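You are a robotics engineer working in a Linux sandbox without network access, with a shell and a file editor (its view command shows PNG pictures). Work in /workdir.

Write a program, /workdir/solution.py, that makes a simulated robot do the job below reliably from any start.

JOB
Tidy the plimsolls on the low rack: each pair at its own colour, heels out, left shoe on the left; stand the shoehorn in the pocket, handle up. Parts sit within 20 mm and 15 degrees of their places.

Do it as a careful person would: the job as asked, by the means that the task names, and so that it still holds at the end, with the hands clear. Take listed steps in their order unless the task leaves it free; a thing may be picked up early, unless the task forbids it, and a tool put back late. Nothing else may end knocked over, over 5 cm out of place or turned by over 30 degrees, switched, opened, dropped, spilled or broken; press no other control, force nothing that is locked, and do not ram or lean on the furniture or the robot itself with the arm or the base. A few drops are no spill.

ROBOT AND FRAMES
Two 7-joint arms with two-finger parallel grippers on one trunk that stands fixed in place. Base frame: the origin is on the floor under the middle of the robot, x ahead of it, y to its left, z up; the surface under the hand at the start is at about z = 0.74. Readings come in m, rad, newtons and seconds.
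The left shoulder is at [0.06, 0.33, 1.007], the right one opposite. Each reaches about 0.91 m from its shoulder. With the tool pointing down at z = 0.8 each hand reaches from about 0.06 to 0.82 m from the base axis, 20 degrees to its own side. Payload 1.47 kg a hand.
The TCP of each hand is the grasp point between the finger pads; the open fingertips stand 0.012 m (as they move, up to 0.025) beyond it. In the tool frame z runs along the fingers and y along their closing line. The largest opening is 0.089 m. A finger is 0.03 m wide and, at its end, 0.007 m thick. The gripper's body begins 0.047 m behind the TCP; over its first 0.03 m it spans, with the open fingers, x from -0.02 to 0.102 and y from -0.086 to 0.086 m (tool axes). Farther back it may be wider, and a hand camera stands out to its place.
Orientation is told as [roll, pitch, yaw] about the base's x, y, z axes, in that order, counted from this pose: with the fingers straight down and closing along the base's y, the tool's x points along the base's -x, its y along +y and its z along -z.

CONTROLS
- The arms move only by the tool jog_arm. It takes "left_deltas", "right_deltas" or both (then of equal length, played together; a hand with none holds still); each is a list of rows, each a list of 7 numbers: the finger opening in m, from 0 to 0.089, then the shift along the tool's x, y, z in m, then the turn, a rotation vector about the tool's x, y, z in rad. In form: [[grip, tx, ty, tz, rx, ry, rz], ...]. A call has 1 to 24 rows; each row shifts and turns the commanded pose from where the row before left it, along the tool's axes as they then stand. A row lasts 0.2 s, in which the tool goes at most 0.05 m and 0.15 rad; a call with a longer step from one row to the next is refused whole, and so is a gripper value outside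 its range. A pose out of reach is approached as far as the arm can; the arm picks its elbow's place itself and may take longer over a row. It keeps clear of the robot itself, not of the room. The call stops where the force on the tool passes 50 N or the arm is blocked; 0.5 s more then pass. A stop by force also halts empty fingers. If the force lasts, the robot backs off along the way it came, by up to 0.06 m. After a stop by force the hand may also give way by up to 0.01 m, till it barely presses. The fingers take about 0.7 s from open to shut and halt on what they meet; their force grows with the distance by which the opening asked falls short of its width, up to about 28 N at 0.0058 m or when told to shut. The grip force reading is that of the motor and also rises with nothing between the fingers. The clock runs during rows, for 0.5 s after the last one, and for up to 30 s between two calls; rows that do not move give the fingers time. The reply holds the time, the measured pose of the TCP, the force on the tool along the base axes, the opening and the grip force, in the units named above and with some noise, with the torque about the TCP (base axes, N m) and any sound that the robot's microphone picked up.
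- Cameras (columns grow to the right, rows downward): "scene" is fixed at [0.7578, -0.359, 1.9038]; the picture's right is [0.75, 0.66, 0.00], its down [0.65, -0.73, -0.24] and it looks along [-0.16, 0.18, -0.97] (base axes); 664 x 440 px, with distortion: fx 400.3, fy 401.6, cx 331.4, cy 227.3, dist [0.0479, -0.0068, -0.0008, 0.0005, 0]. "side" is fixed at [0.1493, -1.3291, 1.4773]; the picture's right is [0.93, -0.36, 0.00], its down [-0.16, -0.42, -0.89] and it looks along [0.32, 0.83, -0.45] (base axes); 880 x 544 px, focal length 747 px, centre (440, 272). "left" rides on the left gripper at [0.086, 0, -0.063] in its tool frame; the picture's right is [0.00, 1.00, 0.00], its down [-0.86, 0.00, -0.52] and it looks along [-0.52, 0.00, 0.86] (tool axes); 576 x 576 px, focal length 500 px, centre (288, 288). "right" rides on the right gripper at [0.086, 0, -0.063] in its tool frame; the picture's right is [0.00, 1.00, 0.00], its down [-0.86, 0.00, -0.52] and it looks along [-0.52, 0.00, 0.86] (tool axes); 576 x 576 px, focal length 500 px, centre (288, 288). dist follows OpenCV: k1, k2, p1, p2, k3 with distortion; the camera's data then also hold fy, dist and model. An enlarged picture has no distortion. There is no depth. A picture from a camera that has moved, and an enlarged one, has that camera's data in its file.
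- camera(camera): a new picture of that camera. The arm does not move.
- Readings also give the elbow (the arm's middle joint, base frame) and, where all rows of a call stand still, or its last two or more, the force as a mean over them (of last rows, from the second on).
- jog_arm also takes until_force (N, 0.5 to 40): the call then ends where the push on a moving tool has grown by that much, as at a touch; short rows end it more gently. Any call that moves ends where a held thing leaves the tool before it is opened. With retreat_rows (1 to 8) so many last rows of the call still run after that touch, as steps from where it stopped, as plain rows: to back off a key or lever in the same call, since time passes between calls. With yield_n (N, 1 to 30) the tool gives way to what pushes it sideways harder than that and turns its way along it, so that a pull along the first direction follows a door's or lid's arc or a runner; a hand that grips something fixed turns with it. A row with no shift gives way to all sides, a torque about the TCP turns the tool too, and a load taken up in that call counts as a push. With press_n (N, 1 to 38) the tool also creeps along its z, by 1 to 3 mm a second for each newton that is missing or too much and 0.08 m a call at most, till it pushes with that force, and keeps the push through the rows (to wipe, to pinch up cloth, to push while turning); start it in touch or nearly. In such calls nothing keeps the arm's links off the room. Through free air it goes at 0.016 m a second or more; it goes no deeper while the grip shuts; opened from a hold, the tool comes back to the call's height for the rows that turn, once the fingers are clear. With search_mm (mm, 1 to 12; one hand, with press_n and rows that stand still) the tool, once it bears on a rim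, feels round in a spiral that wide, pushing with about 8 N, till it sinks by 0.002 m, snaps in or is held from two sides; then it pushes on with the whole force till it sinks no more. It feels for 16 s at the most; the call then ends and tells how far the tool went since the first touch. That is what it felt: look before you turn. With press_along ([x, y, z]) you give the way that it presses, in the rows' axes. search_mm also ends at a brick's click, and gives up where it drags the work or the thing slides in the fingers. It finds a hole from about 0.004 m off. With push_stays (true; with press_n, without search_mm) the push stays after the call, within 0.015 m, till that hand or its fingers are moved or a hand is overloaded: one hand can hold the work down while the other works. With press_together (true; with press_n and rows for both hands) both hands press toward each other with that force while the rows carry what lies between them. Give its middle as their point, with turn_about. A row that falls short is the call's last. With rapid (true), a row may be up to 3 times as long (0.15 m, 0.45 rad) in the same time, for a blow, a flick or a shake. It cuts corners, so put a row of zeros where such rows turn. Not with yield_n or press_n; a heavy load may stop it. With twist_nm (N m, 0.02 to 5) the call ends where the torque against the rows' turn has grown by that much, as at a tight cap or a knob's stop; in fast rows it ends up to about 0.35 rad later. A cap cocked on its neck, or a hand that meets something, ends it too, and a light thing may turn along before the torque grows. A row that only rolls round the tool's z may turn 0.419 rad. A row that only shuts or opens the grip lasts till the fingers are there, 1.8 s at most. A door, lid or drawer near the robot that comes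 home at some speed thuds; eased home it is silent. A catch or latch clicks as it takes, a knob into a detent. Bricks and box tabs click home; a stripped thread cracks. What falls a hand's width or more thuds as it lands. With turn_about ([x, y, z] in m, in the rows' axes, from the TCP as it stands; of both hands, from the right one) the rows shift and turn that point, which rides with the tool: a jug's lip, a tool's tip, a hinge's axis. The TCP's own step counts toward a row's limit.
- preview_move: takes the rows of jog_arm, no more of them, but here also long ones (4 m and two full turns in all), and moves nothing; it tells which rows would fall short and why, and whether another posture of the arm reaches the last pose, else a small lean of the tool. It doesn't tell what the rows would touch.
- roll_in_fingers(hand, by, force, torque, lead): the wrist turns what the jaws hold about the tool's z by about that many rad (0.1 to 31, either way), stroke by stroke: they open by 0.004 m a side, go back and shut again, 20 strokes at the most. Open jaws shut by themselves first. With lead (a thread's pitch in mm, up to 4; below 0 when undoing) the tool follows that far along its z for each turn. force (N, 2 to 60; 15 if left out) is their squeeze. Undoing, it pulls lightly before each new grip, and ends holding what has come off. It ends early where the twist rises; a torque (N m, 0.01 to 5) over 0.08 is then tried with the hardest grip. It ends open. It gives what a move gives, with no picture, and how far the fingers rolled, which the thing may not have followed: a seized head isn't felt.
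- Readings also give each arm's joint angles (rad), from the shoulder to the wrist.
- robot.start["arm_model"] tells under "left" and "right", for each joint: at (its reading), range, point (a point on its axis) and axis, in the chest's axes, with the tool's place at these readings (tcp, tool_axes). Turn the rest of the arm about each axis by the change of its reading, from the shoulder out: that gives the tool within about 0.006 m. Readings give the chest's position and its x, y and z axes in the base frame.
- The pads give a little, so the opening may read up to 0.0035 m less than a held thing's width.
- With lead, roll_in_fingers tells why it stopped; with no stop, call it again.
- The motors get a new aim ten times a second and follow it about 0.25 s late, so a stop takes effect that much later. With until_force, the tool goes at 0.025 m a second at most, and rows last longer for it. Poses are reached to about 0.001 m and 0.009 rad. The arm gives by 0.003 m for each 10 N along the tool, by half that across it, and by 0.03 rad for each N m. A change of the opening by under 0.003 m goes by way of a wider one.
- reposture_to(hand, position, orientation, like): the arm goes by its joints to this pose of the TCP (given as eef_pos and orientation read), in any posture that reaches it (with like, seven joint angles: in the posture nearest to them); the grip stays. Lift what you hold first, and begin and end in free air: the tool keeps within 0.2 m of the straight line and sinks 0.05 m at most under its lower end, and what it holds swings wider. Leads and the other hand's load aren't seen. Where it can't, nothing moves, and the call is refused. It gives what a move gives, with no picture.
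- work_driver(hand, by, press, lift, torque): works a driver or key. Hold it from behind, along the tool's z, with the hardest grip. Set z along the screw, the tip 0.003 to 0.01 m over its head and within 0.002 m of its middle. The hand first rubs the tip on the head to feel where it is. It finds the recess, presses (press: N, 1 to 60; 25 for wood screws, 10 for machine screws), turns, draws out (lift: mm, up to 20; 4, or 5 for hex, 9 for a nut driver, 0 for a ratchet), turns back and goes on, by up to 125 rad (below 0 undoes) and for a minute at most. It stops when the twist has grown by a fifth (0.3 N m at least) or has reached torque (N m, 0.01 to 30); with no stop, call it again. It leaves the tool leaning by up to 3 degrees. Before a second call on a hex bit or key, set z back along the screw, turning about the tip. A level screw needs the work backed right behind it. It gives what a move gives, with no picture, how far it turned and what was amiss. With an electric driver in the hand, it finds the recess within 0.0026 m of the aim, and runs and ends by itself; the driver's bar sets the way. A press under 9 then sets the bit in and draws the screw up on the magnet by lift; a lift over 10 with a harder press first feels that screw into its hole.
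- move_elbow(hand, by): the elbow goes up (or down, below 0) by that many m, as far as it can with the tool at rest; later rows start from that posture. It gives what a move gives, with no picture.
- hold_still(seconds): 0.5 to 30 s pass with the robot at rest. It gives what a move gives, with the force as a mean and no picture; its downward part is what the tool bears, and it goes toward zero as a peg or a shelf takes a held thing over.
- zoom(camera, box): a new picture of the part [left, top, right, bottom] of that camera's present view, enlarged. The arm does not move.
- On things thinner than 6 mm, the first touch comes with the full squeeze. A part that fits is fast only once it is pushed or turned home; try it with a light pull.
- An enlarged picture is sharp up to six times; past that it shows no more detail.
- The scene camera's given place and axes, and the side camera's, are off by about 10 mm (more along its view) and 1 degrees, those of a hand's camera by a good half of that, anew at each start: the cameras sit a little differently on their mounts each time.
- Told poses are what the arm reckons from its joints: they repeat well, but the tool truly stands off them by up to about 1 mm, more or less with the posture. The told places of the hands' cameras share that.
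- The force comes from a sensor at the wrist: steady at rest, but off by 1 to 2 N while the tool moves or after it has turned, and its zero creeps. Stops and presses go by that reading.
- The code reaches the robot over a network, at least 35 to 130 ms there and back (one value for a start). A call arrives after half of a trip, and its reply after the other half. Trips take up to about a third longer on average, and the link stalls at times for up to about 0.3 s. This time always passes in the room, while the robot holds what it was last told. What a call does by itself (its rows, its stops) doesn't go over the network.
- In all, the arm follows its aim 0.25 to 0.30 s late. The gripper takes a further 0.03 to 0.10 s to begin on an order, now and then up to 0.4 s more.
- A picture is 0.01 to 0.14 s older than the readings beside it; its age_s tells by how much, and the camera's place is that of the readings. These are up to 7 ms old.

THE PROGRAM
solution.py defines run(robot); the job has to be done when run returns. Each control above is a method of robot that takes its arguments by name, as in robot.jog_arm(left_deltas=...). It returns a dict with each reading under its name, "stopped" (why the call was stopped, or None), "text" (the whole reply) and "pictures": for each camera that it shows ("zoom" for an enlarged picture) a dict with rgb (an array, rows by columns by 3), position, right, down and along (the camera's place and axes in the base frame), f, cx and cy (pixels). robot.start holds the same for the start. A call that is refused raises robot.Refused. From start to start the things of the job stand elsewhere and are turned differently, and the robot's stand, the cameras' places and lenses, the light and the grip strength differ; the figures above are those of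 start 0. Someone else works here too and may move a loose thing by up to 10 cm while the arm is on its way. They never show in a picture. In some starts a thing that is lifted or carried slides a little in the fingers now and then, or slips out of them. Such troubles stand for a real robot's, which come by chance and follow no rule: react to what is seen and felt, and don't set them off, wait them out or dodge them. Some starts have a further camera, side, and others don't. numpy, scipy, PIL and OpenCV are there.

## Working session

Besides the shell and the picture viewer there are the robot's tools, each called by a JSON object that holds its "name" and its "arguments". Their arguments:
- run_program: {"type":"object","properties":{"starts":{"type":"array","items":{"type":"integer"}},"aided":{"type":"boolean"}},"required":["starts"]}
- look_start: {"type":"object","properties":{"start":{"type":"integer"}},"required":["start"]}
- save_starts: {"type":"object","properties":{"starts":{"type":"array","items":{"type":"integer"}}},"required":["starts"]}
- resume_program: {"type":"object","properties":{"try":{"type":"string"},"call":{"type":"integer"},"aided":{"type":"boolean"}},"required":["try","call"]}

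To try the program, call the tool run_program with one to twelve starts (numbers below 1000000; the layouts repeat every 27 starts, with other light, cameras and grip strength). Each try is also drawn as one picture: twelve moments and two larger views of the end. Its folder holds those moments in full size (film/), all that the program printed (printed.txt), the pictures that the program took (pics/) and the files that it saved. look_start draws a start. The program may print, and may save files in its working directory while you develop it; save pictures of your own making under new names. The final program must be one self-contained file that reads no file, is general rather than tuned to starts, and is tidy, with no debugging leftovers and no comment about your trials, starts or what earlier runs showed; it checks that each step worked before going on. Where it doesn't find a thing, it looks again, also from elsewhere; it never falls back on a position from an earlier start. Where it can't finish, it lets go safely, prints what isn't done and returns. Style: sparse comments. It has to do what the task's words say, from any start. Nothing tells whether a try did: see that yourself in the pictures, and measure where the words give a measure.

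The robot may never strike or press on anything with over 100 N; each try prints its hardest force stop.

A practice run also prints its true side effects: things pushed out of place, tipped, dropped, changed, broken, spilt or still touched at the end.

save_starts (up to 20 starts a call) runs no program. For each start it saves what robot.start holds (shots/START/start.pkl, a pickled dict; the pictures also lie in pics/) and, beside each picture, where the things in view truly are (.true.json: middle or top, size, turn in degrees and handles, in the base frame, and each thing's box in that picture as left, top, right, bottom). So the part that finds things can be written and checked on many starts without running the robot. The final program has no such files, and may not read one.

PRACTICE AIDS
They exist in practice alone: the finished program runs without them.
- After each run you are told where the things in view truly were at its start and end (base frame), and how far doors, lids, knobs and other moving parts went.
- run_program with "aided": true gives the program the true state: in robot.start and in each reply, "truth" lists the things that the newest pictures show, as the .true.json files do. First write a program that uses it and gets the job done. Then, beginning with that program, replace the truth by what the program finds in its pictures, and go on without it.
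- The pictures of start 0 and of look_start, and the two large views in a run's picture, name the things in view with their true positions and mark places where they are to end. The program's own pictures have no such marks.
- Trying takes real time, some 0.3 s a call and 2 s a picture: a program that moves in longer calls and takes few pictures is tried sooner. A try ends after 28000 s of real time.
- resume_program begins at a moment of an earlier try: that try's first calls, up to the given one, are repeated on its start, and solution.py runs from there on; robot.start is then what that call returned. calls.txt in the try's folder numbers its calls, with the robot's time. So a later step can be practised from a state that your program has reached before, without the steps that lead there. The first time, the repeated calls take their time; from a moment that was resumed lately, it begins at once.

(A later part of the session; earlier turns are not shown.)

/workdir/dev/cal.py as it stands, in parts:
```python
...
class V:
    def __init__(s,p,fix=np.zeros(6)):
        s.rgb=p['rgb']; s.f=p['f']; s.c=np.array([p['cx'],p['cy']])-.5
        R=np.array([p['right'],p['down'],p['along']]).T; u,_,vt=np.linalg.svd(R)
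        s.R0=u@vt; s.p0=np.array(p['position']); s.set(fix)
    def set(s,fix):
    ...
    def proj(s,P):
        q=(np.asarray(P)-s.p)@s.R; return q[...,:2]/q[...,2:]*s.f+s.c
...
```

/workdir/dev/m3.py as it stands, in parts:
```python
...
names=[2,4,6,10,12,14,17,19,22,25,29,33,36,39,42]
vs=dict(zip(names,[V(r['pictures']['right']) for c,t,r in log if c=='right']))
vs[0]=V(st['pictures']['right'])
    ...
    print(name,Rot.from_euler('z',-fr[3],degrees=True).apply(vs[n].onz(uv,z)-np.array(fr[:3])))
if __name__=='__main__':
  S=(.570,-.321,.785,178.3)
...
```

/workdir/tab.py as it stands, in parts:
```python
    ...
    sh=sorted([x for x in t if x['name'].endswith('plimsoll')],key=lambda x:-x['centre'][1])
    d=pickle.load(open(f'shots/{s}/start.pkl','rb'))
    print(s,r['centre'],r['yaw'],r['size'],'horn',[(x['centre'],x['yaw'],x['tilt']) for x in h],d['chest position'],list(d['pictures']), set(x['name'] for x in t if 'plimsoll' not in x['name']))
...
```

View /workdir/pics/a.png

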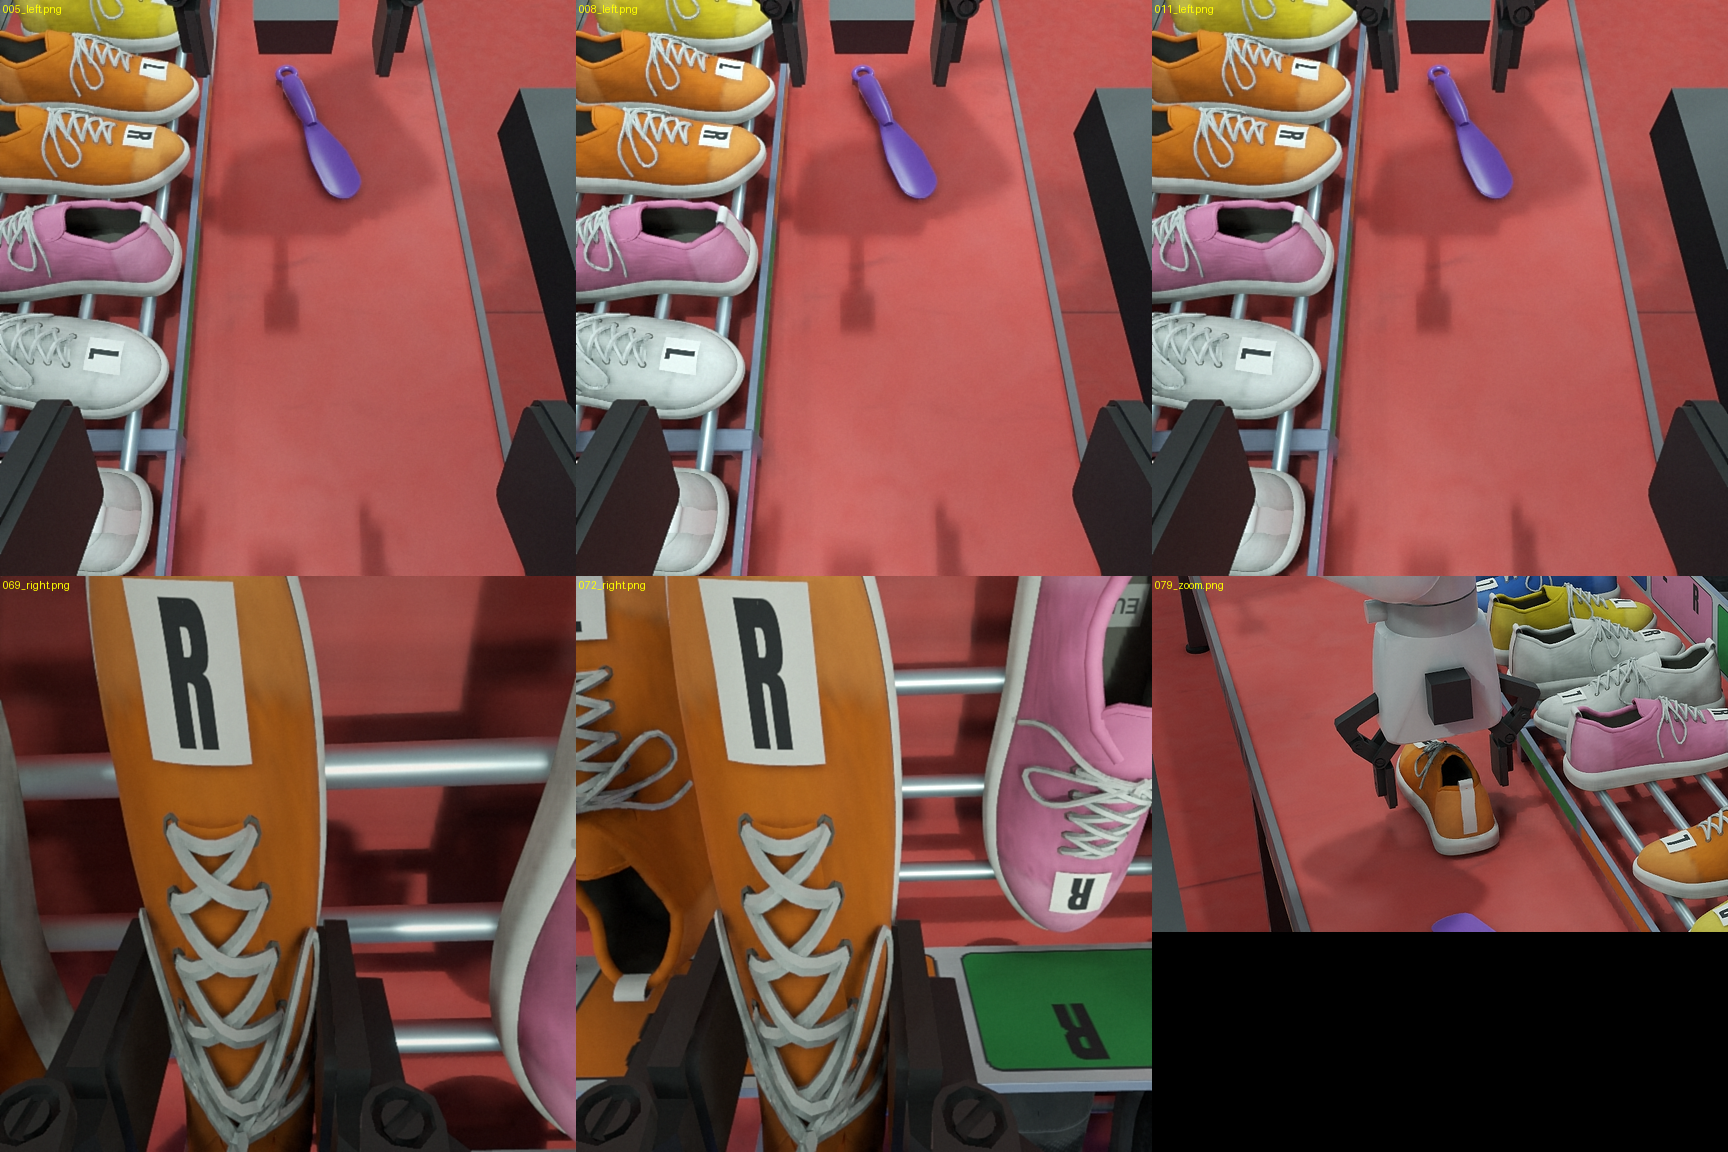

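View /workdir/pics/b.png

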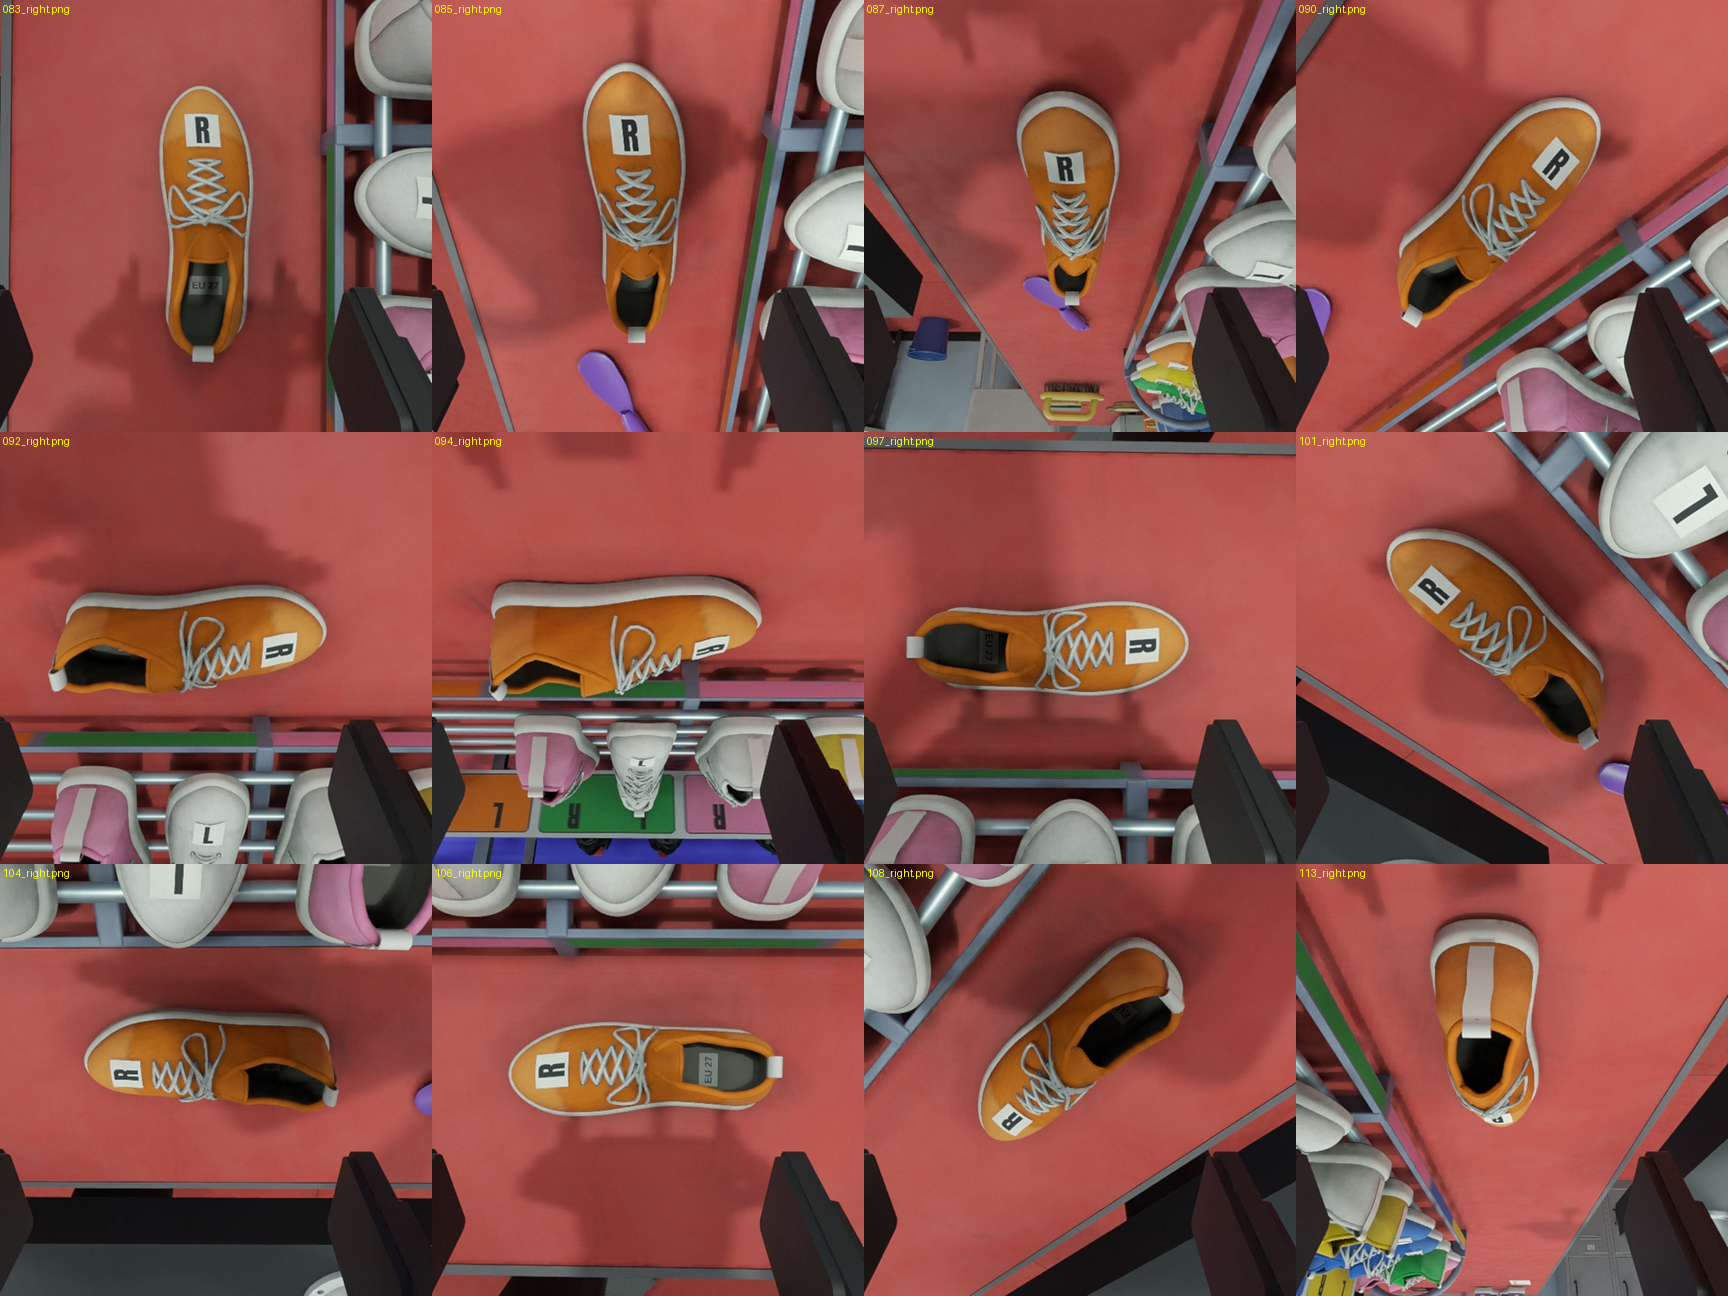

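View /workdir/pics/c.png

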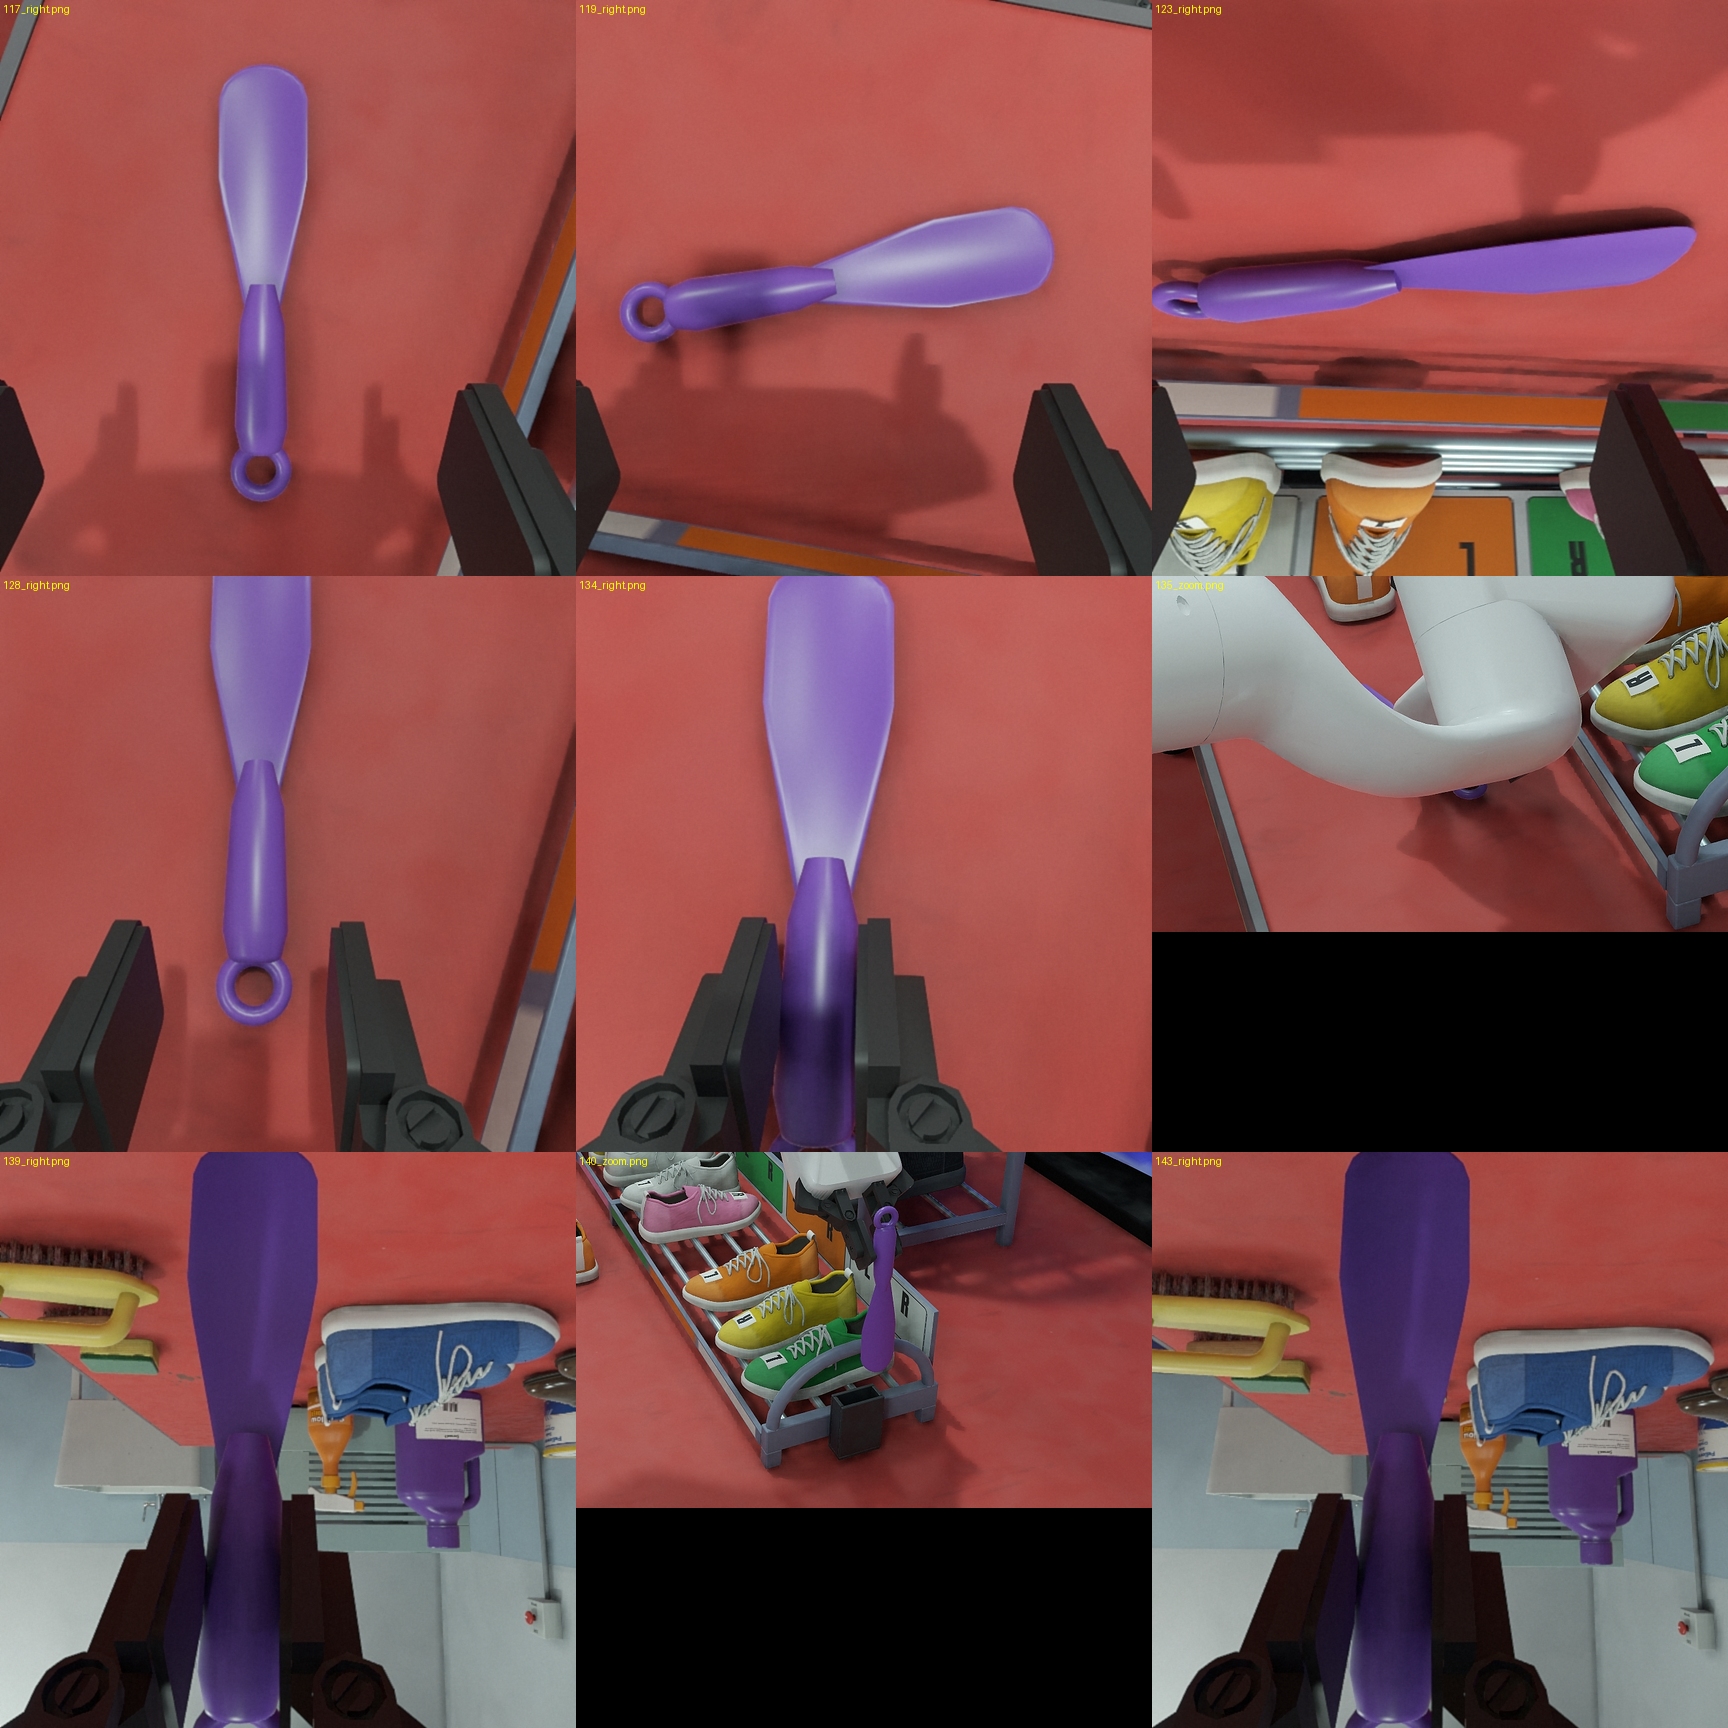

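```bash
cd /workdir; cat > dev/m4.py <<'E'
import sys,json; sys.path.insert(0,'dev')
from cal import *
def sproj(p,P):
    R=np.array([p['right'],p['down'],p['along']]); q=(P-p['position'])@R.T
    K=np.array([[p['f'],0,p['cx']-.5],[0,p.get('fy',p['f']),p['cy']-.5],[0,0,1]])
    return cv2.projectPoints(q.reshape(-1,3),np.zeros(3),np.zeros(3),K,np.array(p.get('dist',np.zeros(5)),float))[0].reshape(P.shape[:-1]+(2,))
tiles=[]
for s in range(27):
    d=pickle.load(open(f'shots/{s}/start.pkl','rb')); p=d['pictures']['scene']
    print(s,p.get('model'),p.get('dist'),p['position'],p['rgb'].shape,d['pictures']['left']['f'],d['pictures']['right']['f'],d['pictures']['left'].get('dist'))
    r=[x for x in json.load(open(f'shots/{s}/pics/000_scene.true.json'))['things'] if 'rack' in x['name']][0]
    a=np.radians((r['yaw']+180)%180-90); fl=r['yaw']>0
    X,Y=np.meshgrid(np.arange(-.4,.3,.0025),np.arange(-.75,.75,.0025),indexing='ij')
    P=Rot.from_euler('z',a).apply(np.stack([X+(.007 if fl else -.007),Y,0*X],-1).reshape(-1,3)).reshape(X.shape+(3,))+[*r['centre'][:2],.74]
    uv=sproj(p,P).astype(np.float32)
    t=cv2.remap(p['rgb'],uv[...,0],uv[...,1],1)
    for x in (-.3,-.25,-.2,0,.15,.2): 
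        y=int((x+.4)/.0025); cv2.line(t,(0,y),(40,y),(0,255,255)); cv2.line(t,(560,y),(600,y),(0,255,255));cv2.line(t,(290,y),(310,y),(0,255,255))
    cv2.putText(t,str(s),(5,15),0,.6,(255,255,255)); tiles.append(t)
cv2.imwrite('pics/a.png',np.vstack([np.hstack(tiles[i:i+3]) for i in range(0,15,3)])[...,::-1])
cv2.imwrite('pics/b.png',np.vstack([np.hstack(tiles[i:i+3]) for i in range(15,27,3)])[...,::-1])
E
python3 dev/m4.py | cut -c1-150 | head -12; grep -ho '"name": "trail shoe"[^}]*' shots/{2,13,16}/pics/*.true.json | cut -c1-160 | sort -u
```

```text
0 radial [ 0.0479 -0.0068 -0.0008  0.0005  0.    ] [ 0.7578 -0.359   1.9038] (440, 664, 3) 499.9 499.9 None
1 radial [ 0.0479 -0.0068 -0.0008  0.0005  0.    ] [0.8673 0.086  1.9196] (440, 664, 3) 499.9 499.9 None
2 radial [ 0.0479 -0.0068 -0.0008  0.0005  0.    ] [0.6669 0.1855 1.9301] (440, 664, 3) 499.9 499.9 None
3 radial [ 0.0479 -0.0068 -0.0008  0.0005  0.    ] [0.8153 0.0662 1.9441] (440, 664, 3) 499.9 499.9 None
4 radial [ 0.0479 -0.0068 -0.0008  0.0005  0.    ] [0.7758 0.2538 1.9328] (440, 664, 3) 499.9 499.9 None
5 radial [ 0.0479 -0.0068 -0.0008  0.0005  0.    ] [0.609  0.0796 1.9638] (440, 664, 3) 499.9 499.9 None
6 radial [ 0.0479 -0.0068 -0.0008  0.0005  0.    ] [0.641  0.1907 2.2988] (440, 664, 3) 499.9 499.9 None
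7 radial [ 0.0479 -0.0068 -0.0008  0.0005  0.    ] [ 0.6554 -0.0598  1.9501] (440, 664, 3) 499.9 499.9 None
8 radial [ 0.0479 -0.0068 -0.0008  0.0005  0.    ] [ 0.7898 -0.1411  1.8953] (440, 664, 3) 499.9 499.9 None
9 radial [ 0.0479 -0.0068 -0.0008  0.0005  0.    ] [0.8218 0.0872 1.9485] (440, 664, 3) 499.9 499.9 None
10 radial [ 0.0479 -0.0068 -0.0008  0.0005  0.    ] [0.8287 0.3255 1.9517] (440, 664, 3) 499.9 499.9 None
11 radial [ 0.0479 -0.0068 -0.0008  0.0005  0.    ] [0.6806 0.0569 1.9568] (440, 664, 3) 499.9 499.9 None
"name": "trail shoe", "centre": [0.838, 0.231, 1.017], "size": [0.272, 0.103, 0.099], "yaw": 1.0, "tilt": 0, "foot_top_z": [0.968, 1.067]
"name": "trail shoe", "centre": [0.838, 0.231, 1.017], "size": [0.272, 0.103, 0.099], "yaw": 1.0, "tilt": 0, "foot_top_z": [0.968, 1.067], "box": [307, 355, 331
"name": "trail shoe", "centre": [0.838, 0.231, 1.017], "size": [0.272, 0.103, 0.099], "yaw": 1.0, "tilt": 0, "foot_top_z": [0.968, 1.067], "box": [431, 78, 570,
"name": "trail shoe", "centre": [0.84, 0.118, 1.017], "size": [0.272, 0.103, 0.099], "yaw": -1.0, "tilt": 0, "foot_top_z": [0.968, 1.067]
"name": "trail shoe", "centre": [0.84, 0.118, 1.017], "size": [0.272, 0.103, 0.099], "yaw": -1.0, "tilt": 0, "foot_top_z": [0.968, 1.067], "box": [217, 331, 310
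"name": "trail shoe", "centre": [0.84, 0.118, 1.017], "size": [0.272, 0.103, 0.099], "yaw": -1.0, "tilt": 0, "foot_top_z": [0.968, 1.067], "box": [452, 89, 595,
"name": "trail shoe", "centre": [0.864, -0.186, 1.016], "size": [0.272, 0.103, 0.097], "yaw": 180.0, "tilt": 0, "foot_top_z": [0.968, 1.065]
"name": "trail shoe", "centre": [0.864, -0.186, 1.016], "size": [0.272, 0.103, 0.097], "yaw": 180.0, "tilt": 0, "foot_top_z": [0.968, 1.065], "box": [262, 368, 
"name": "trail shoe", "centre": [0.864, -0.186, 1.016], "size": [0.272, 0.103, 0.097], "yaw": 180.0, "tilt": 0, "foot_top_z": [0.968, 1.065], "box": [463, 139, 
"name": "trail shoe", "centre": [0.888, 0.381, 1.017], "size": [0.272, 0.103, 0.099], "yaw": 1.0, "tilt": 0, "foot_top_z": [0.968, 1.067]
"name": "trail shoe", "centre": [0.888, 0.381, 1.017], "size": [0.272, 0.103, 0.099], "yaw": 1.0, "tilt": 0, "foot_top_z": [0.968, 1.067], "box": [394, 350, 406
"name": "trail shoe", "centre": [0.888, 0.381, 1.017], "size": [0.272, 0.103, 0.099], "yaw": 1.0, "tilt": 0, "foot_top_z": [0.968, 1.067], "box": [450, 89, 588,
"name": "trail shoe", "centre": [0.89, 0.268, 1.017], "size": [0.272, 0.103, 0.099], "yaw": -1.0, "tilt": 0, "foot_top_z": [0.968, 1.067]
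"name": "trail shoe", "centre": [0.89, 0.268, 1.017], "size": [0.272, 0.103, 0.099], "yaw": -1.0, "tilt": 0, "foot_top_z": [0.968, 1.067], "box": [475, 99, 617,
```

View /workdir/pics/a.png

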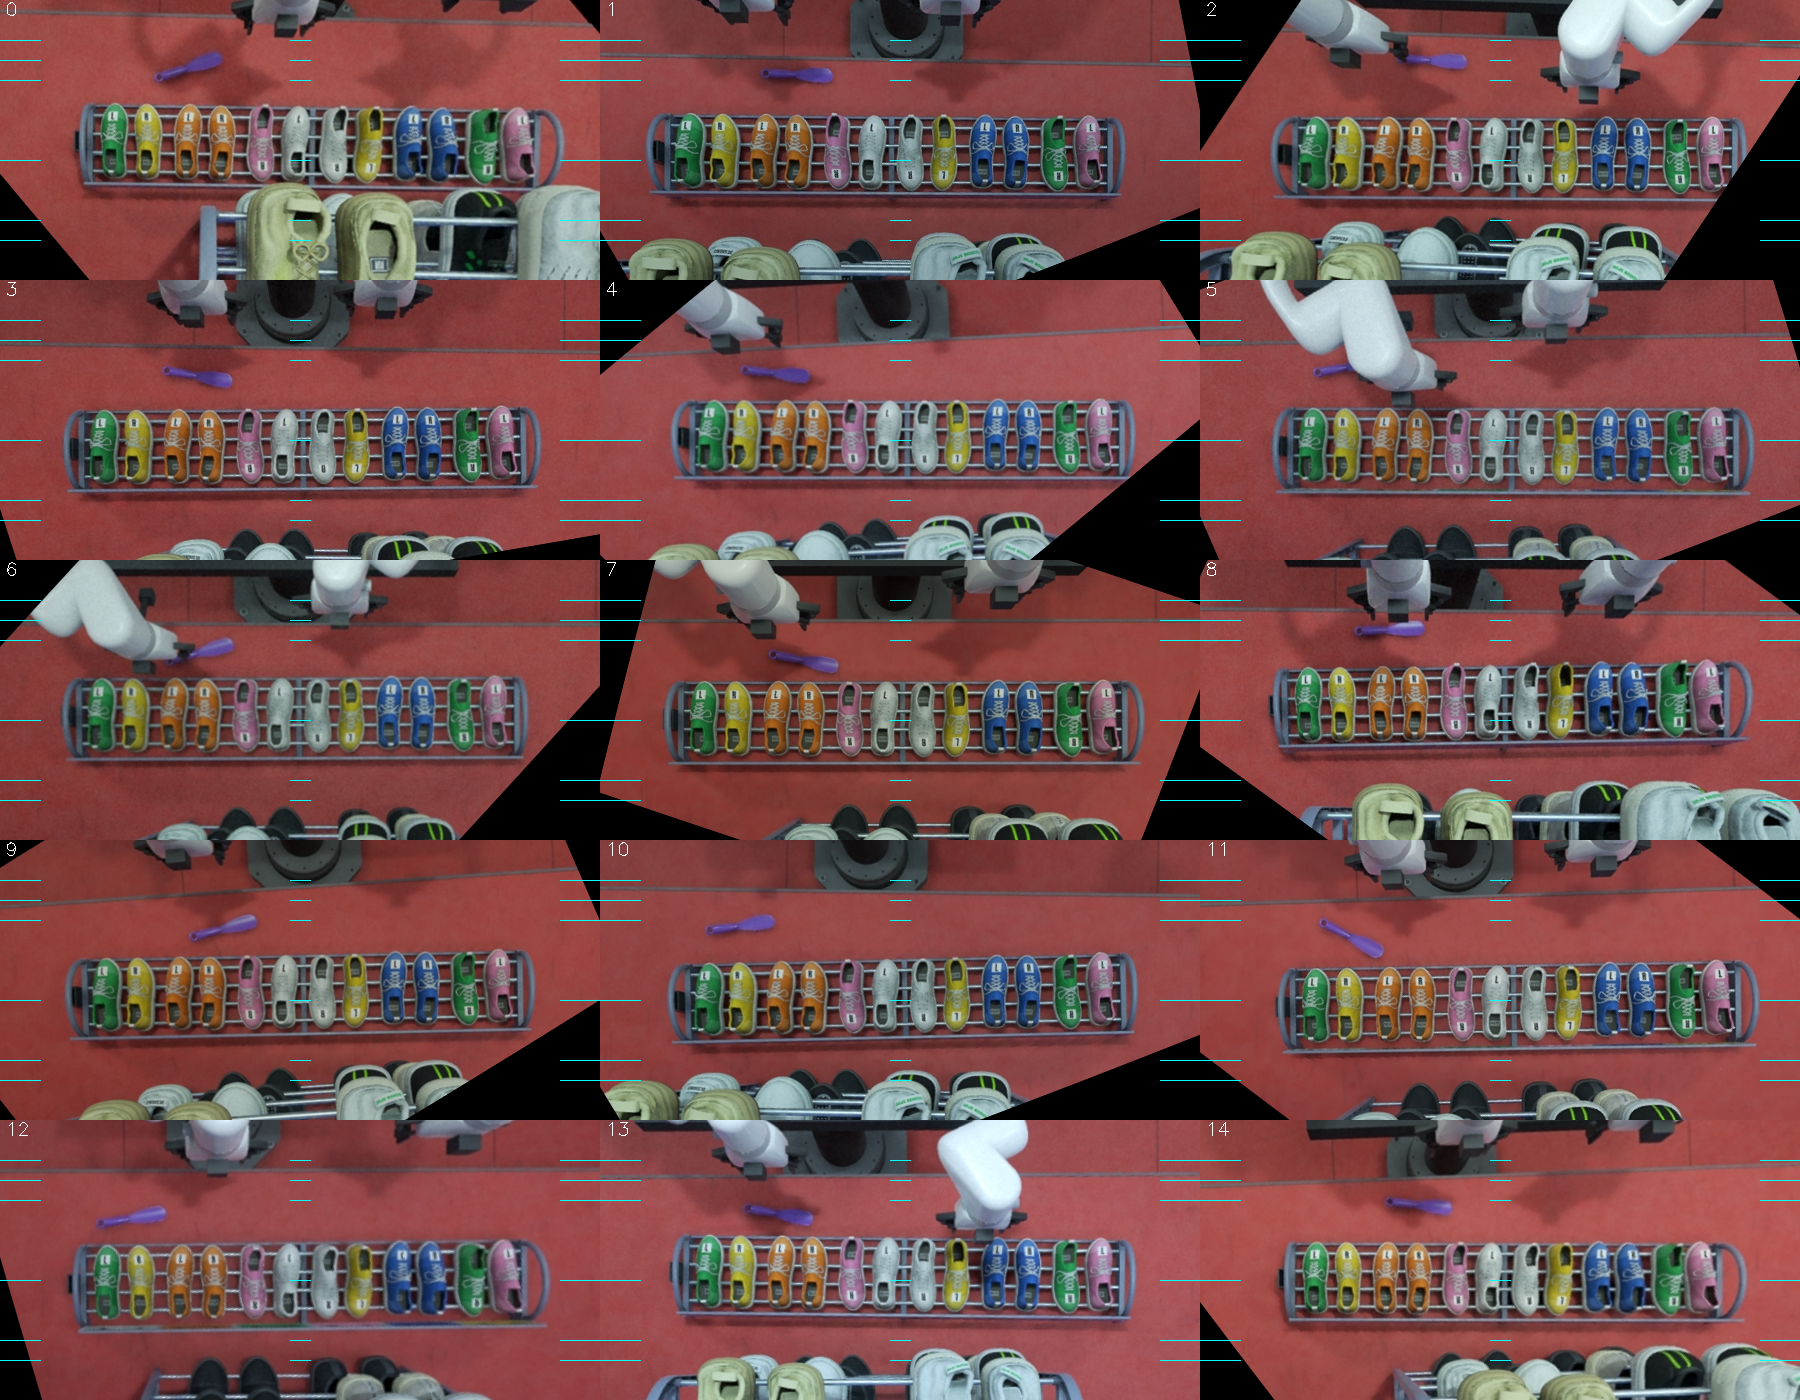

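View /workdir/pics/b.png

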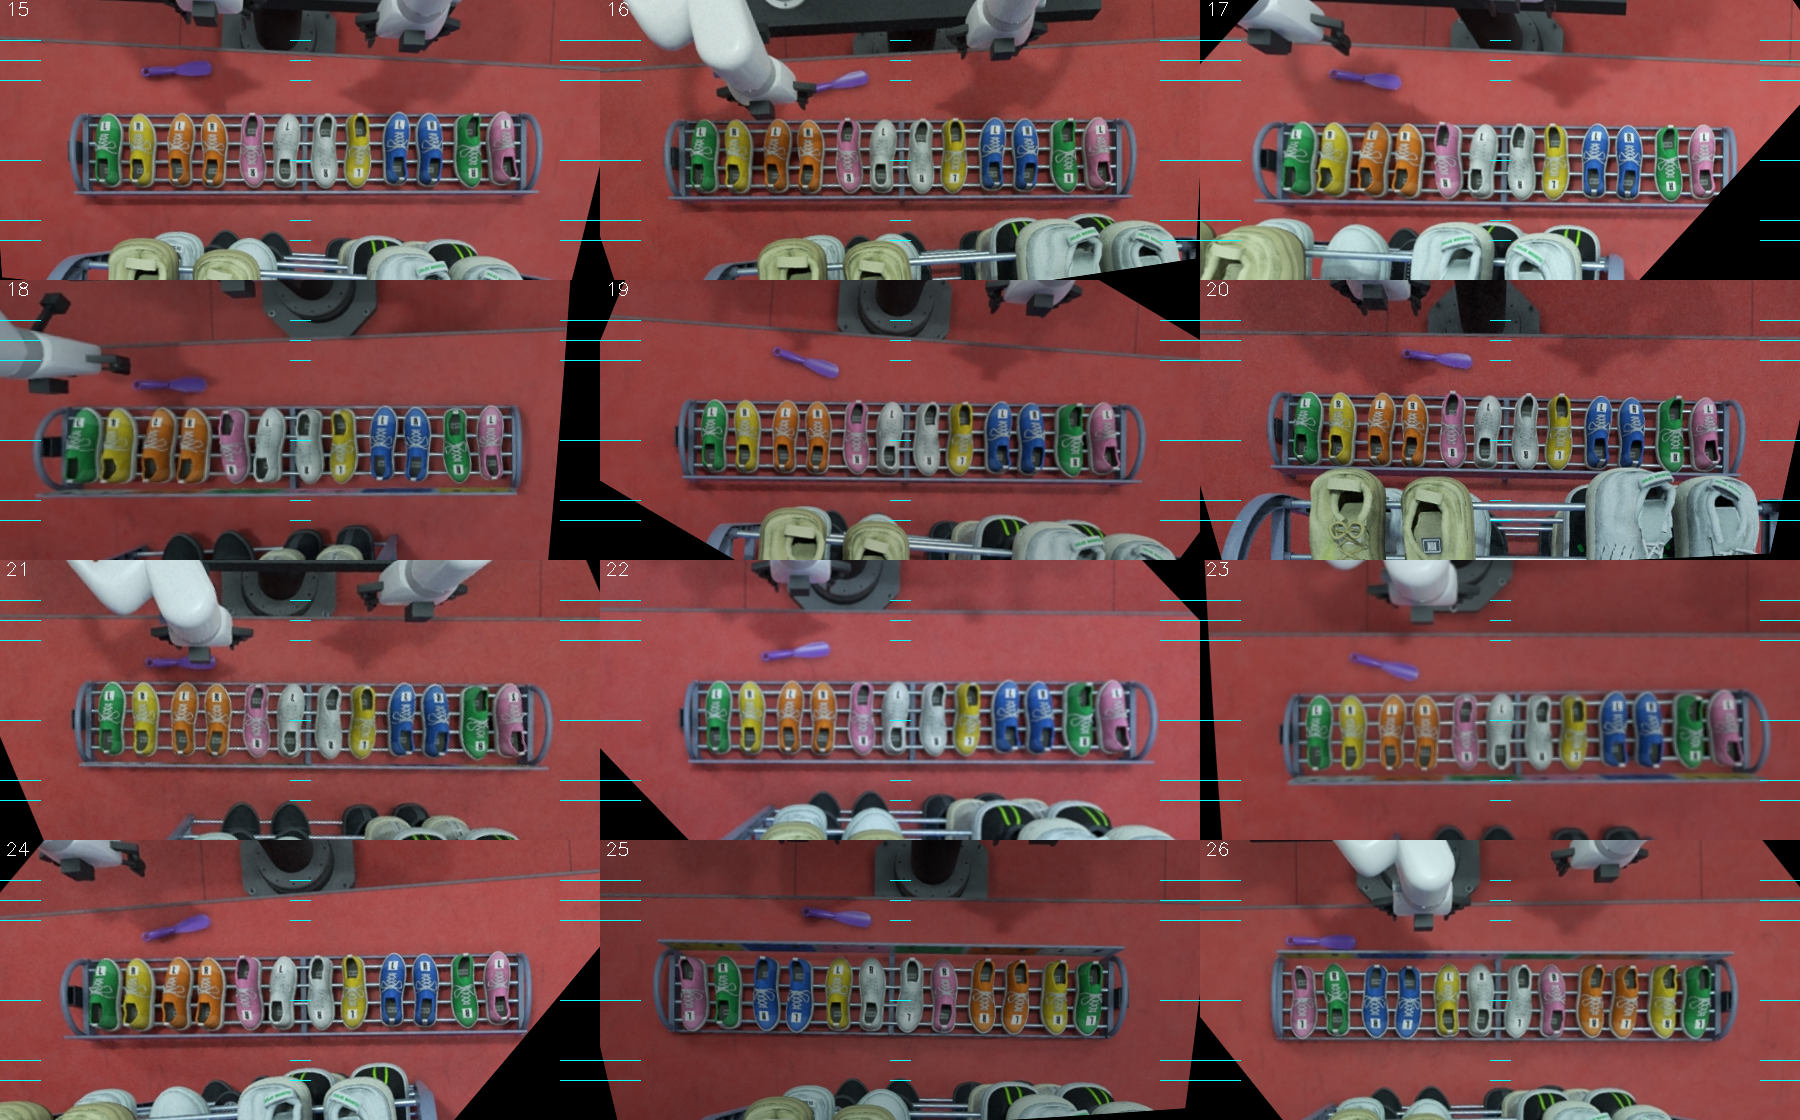

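```bash
cd /workdir; cat > dev/m5.py <<'E'
import sys; sys.path.insert(0,'dev')
from m3 import *
# elevation views of the rack end and of the board
K=Rot.from_euler('z',.6,degrees=True); O=np.array([.575,-.113,.74])+K.apply([-.007,.0115,0])
def plane(v,o,a,b,ra,rb,k=2000):
    A,B=np.meshgrid(np.arange(*ra,1/k),np.arange(*rb,1/k)[::-1])
    P=np.array(o)+A[...,None]*np.array(a)+B[...,None]*np.array(b)
    uv=v.proj(K.apply(P.reshape(-1,3)).reshape(P.shape)+O).astype(np.float32)
    t=cv2.remap(v.rgb,uv[...,0],uv[...,1],2); g=t.copy()
    for x in np.arange(np.ceil(ra[0]*100),ra[1]*100):
        X=int(round((x/100-ra[0])*k)); cv2.line(g,(X,0),(X,2000),(0,255,255))
        if x%2==0: cv2.putText(t,'%d'%x,(X,10),0,.35,(255,255,255))
    for x in np.arange(np.ceil(rb[0]*100),rb[1]*100):
        X=t.shape[0]-1-int(round((x/100-rb[0])*k)); cv2.line(g,(0,X),(2000,X),(0,255,255)); cv2.putText(t,'%d'%x,(0,X),0,.35,(255,255,255))
    return cv2.addWeighted(t,.8,g,.2,0)
if __name__=='__main__':
  k=3400
  r=[plane(vs[42],[0,-.53,0],[1,0,0],[0,0,1],(-.125,.125),(-.01,.15),k),plane(vs[42],[0,-.5595,0],[1,0,0],[0,0,1],(-.125,.125),(-.01,.15),k),
  plane(vs[39],[0,0,.04],[1,0,0],[0,1,0],(-.125,.125),(-.60,-.44),k),plane(vs[22],[0,0,.04],[1,0,0],[0,1,0],(-.125,.125),(-.60,-.44),k),
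  plane(vs[0],[.102,0,0],[0,1,0],[0,0,1],(-.25,.0),(-.01,.15),k),plane(vs[10],[.102,0,0],[0,1,0],[0,0,1],(-.35,-.1),(-.01,.15),k)]
  r=[x[:540,:848] for x in r]
  cv2.imwrite('pics/a.png',np.vstack([np.hstack(r[i:i+2]) for i in (0,2,4)])[...,::-1])
E
python3 dev/m5.py
```

```text
(no output)
```

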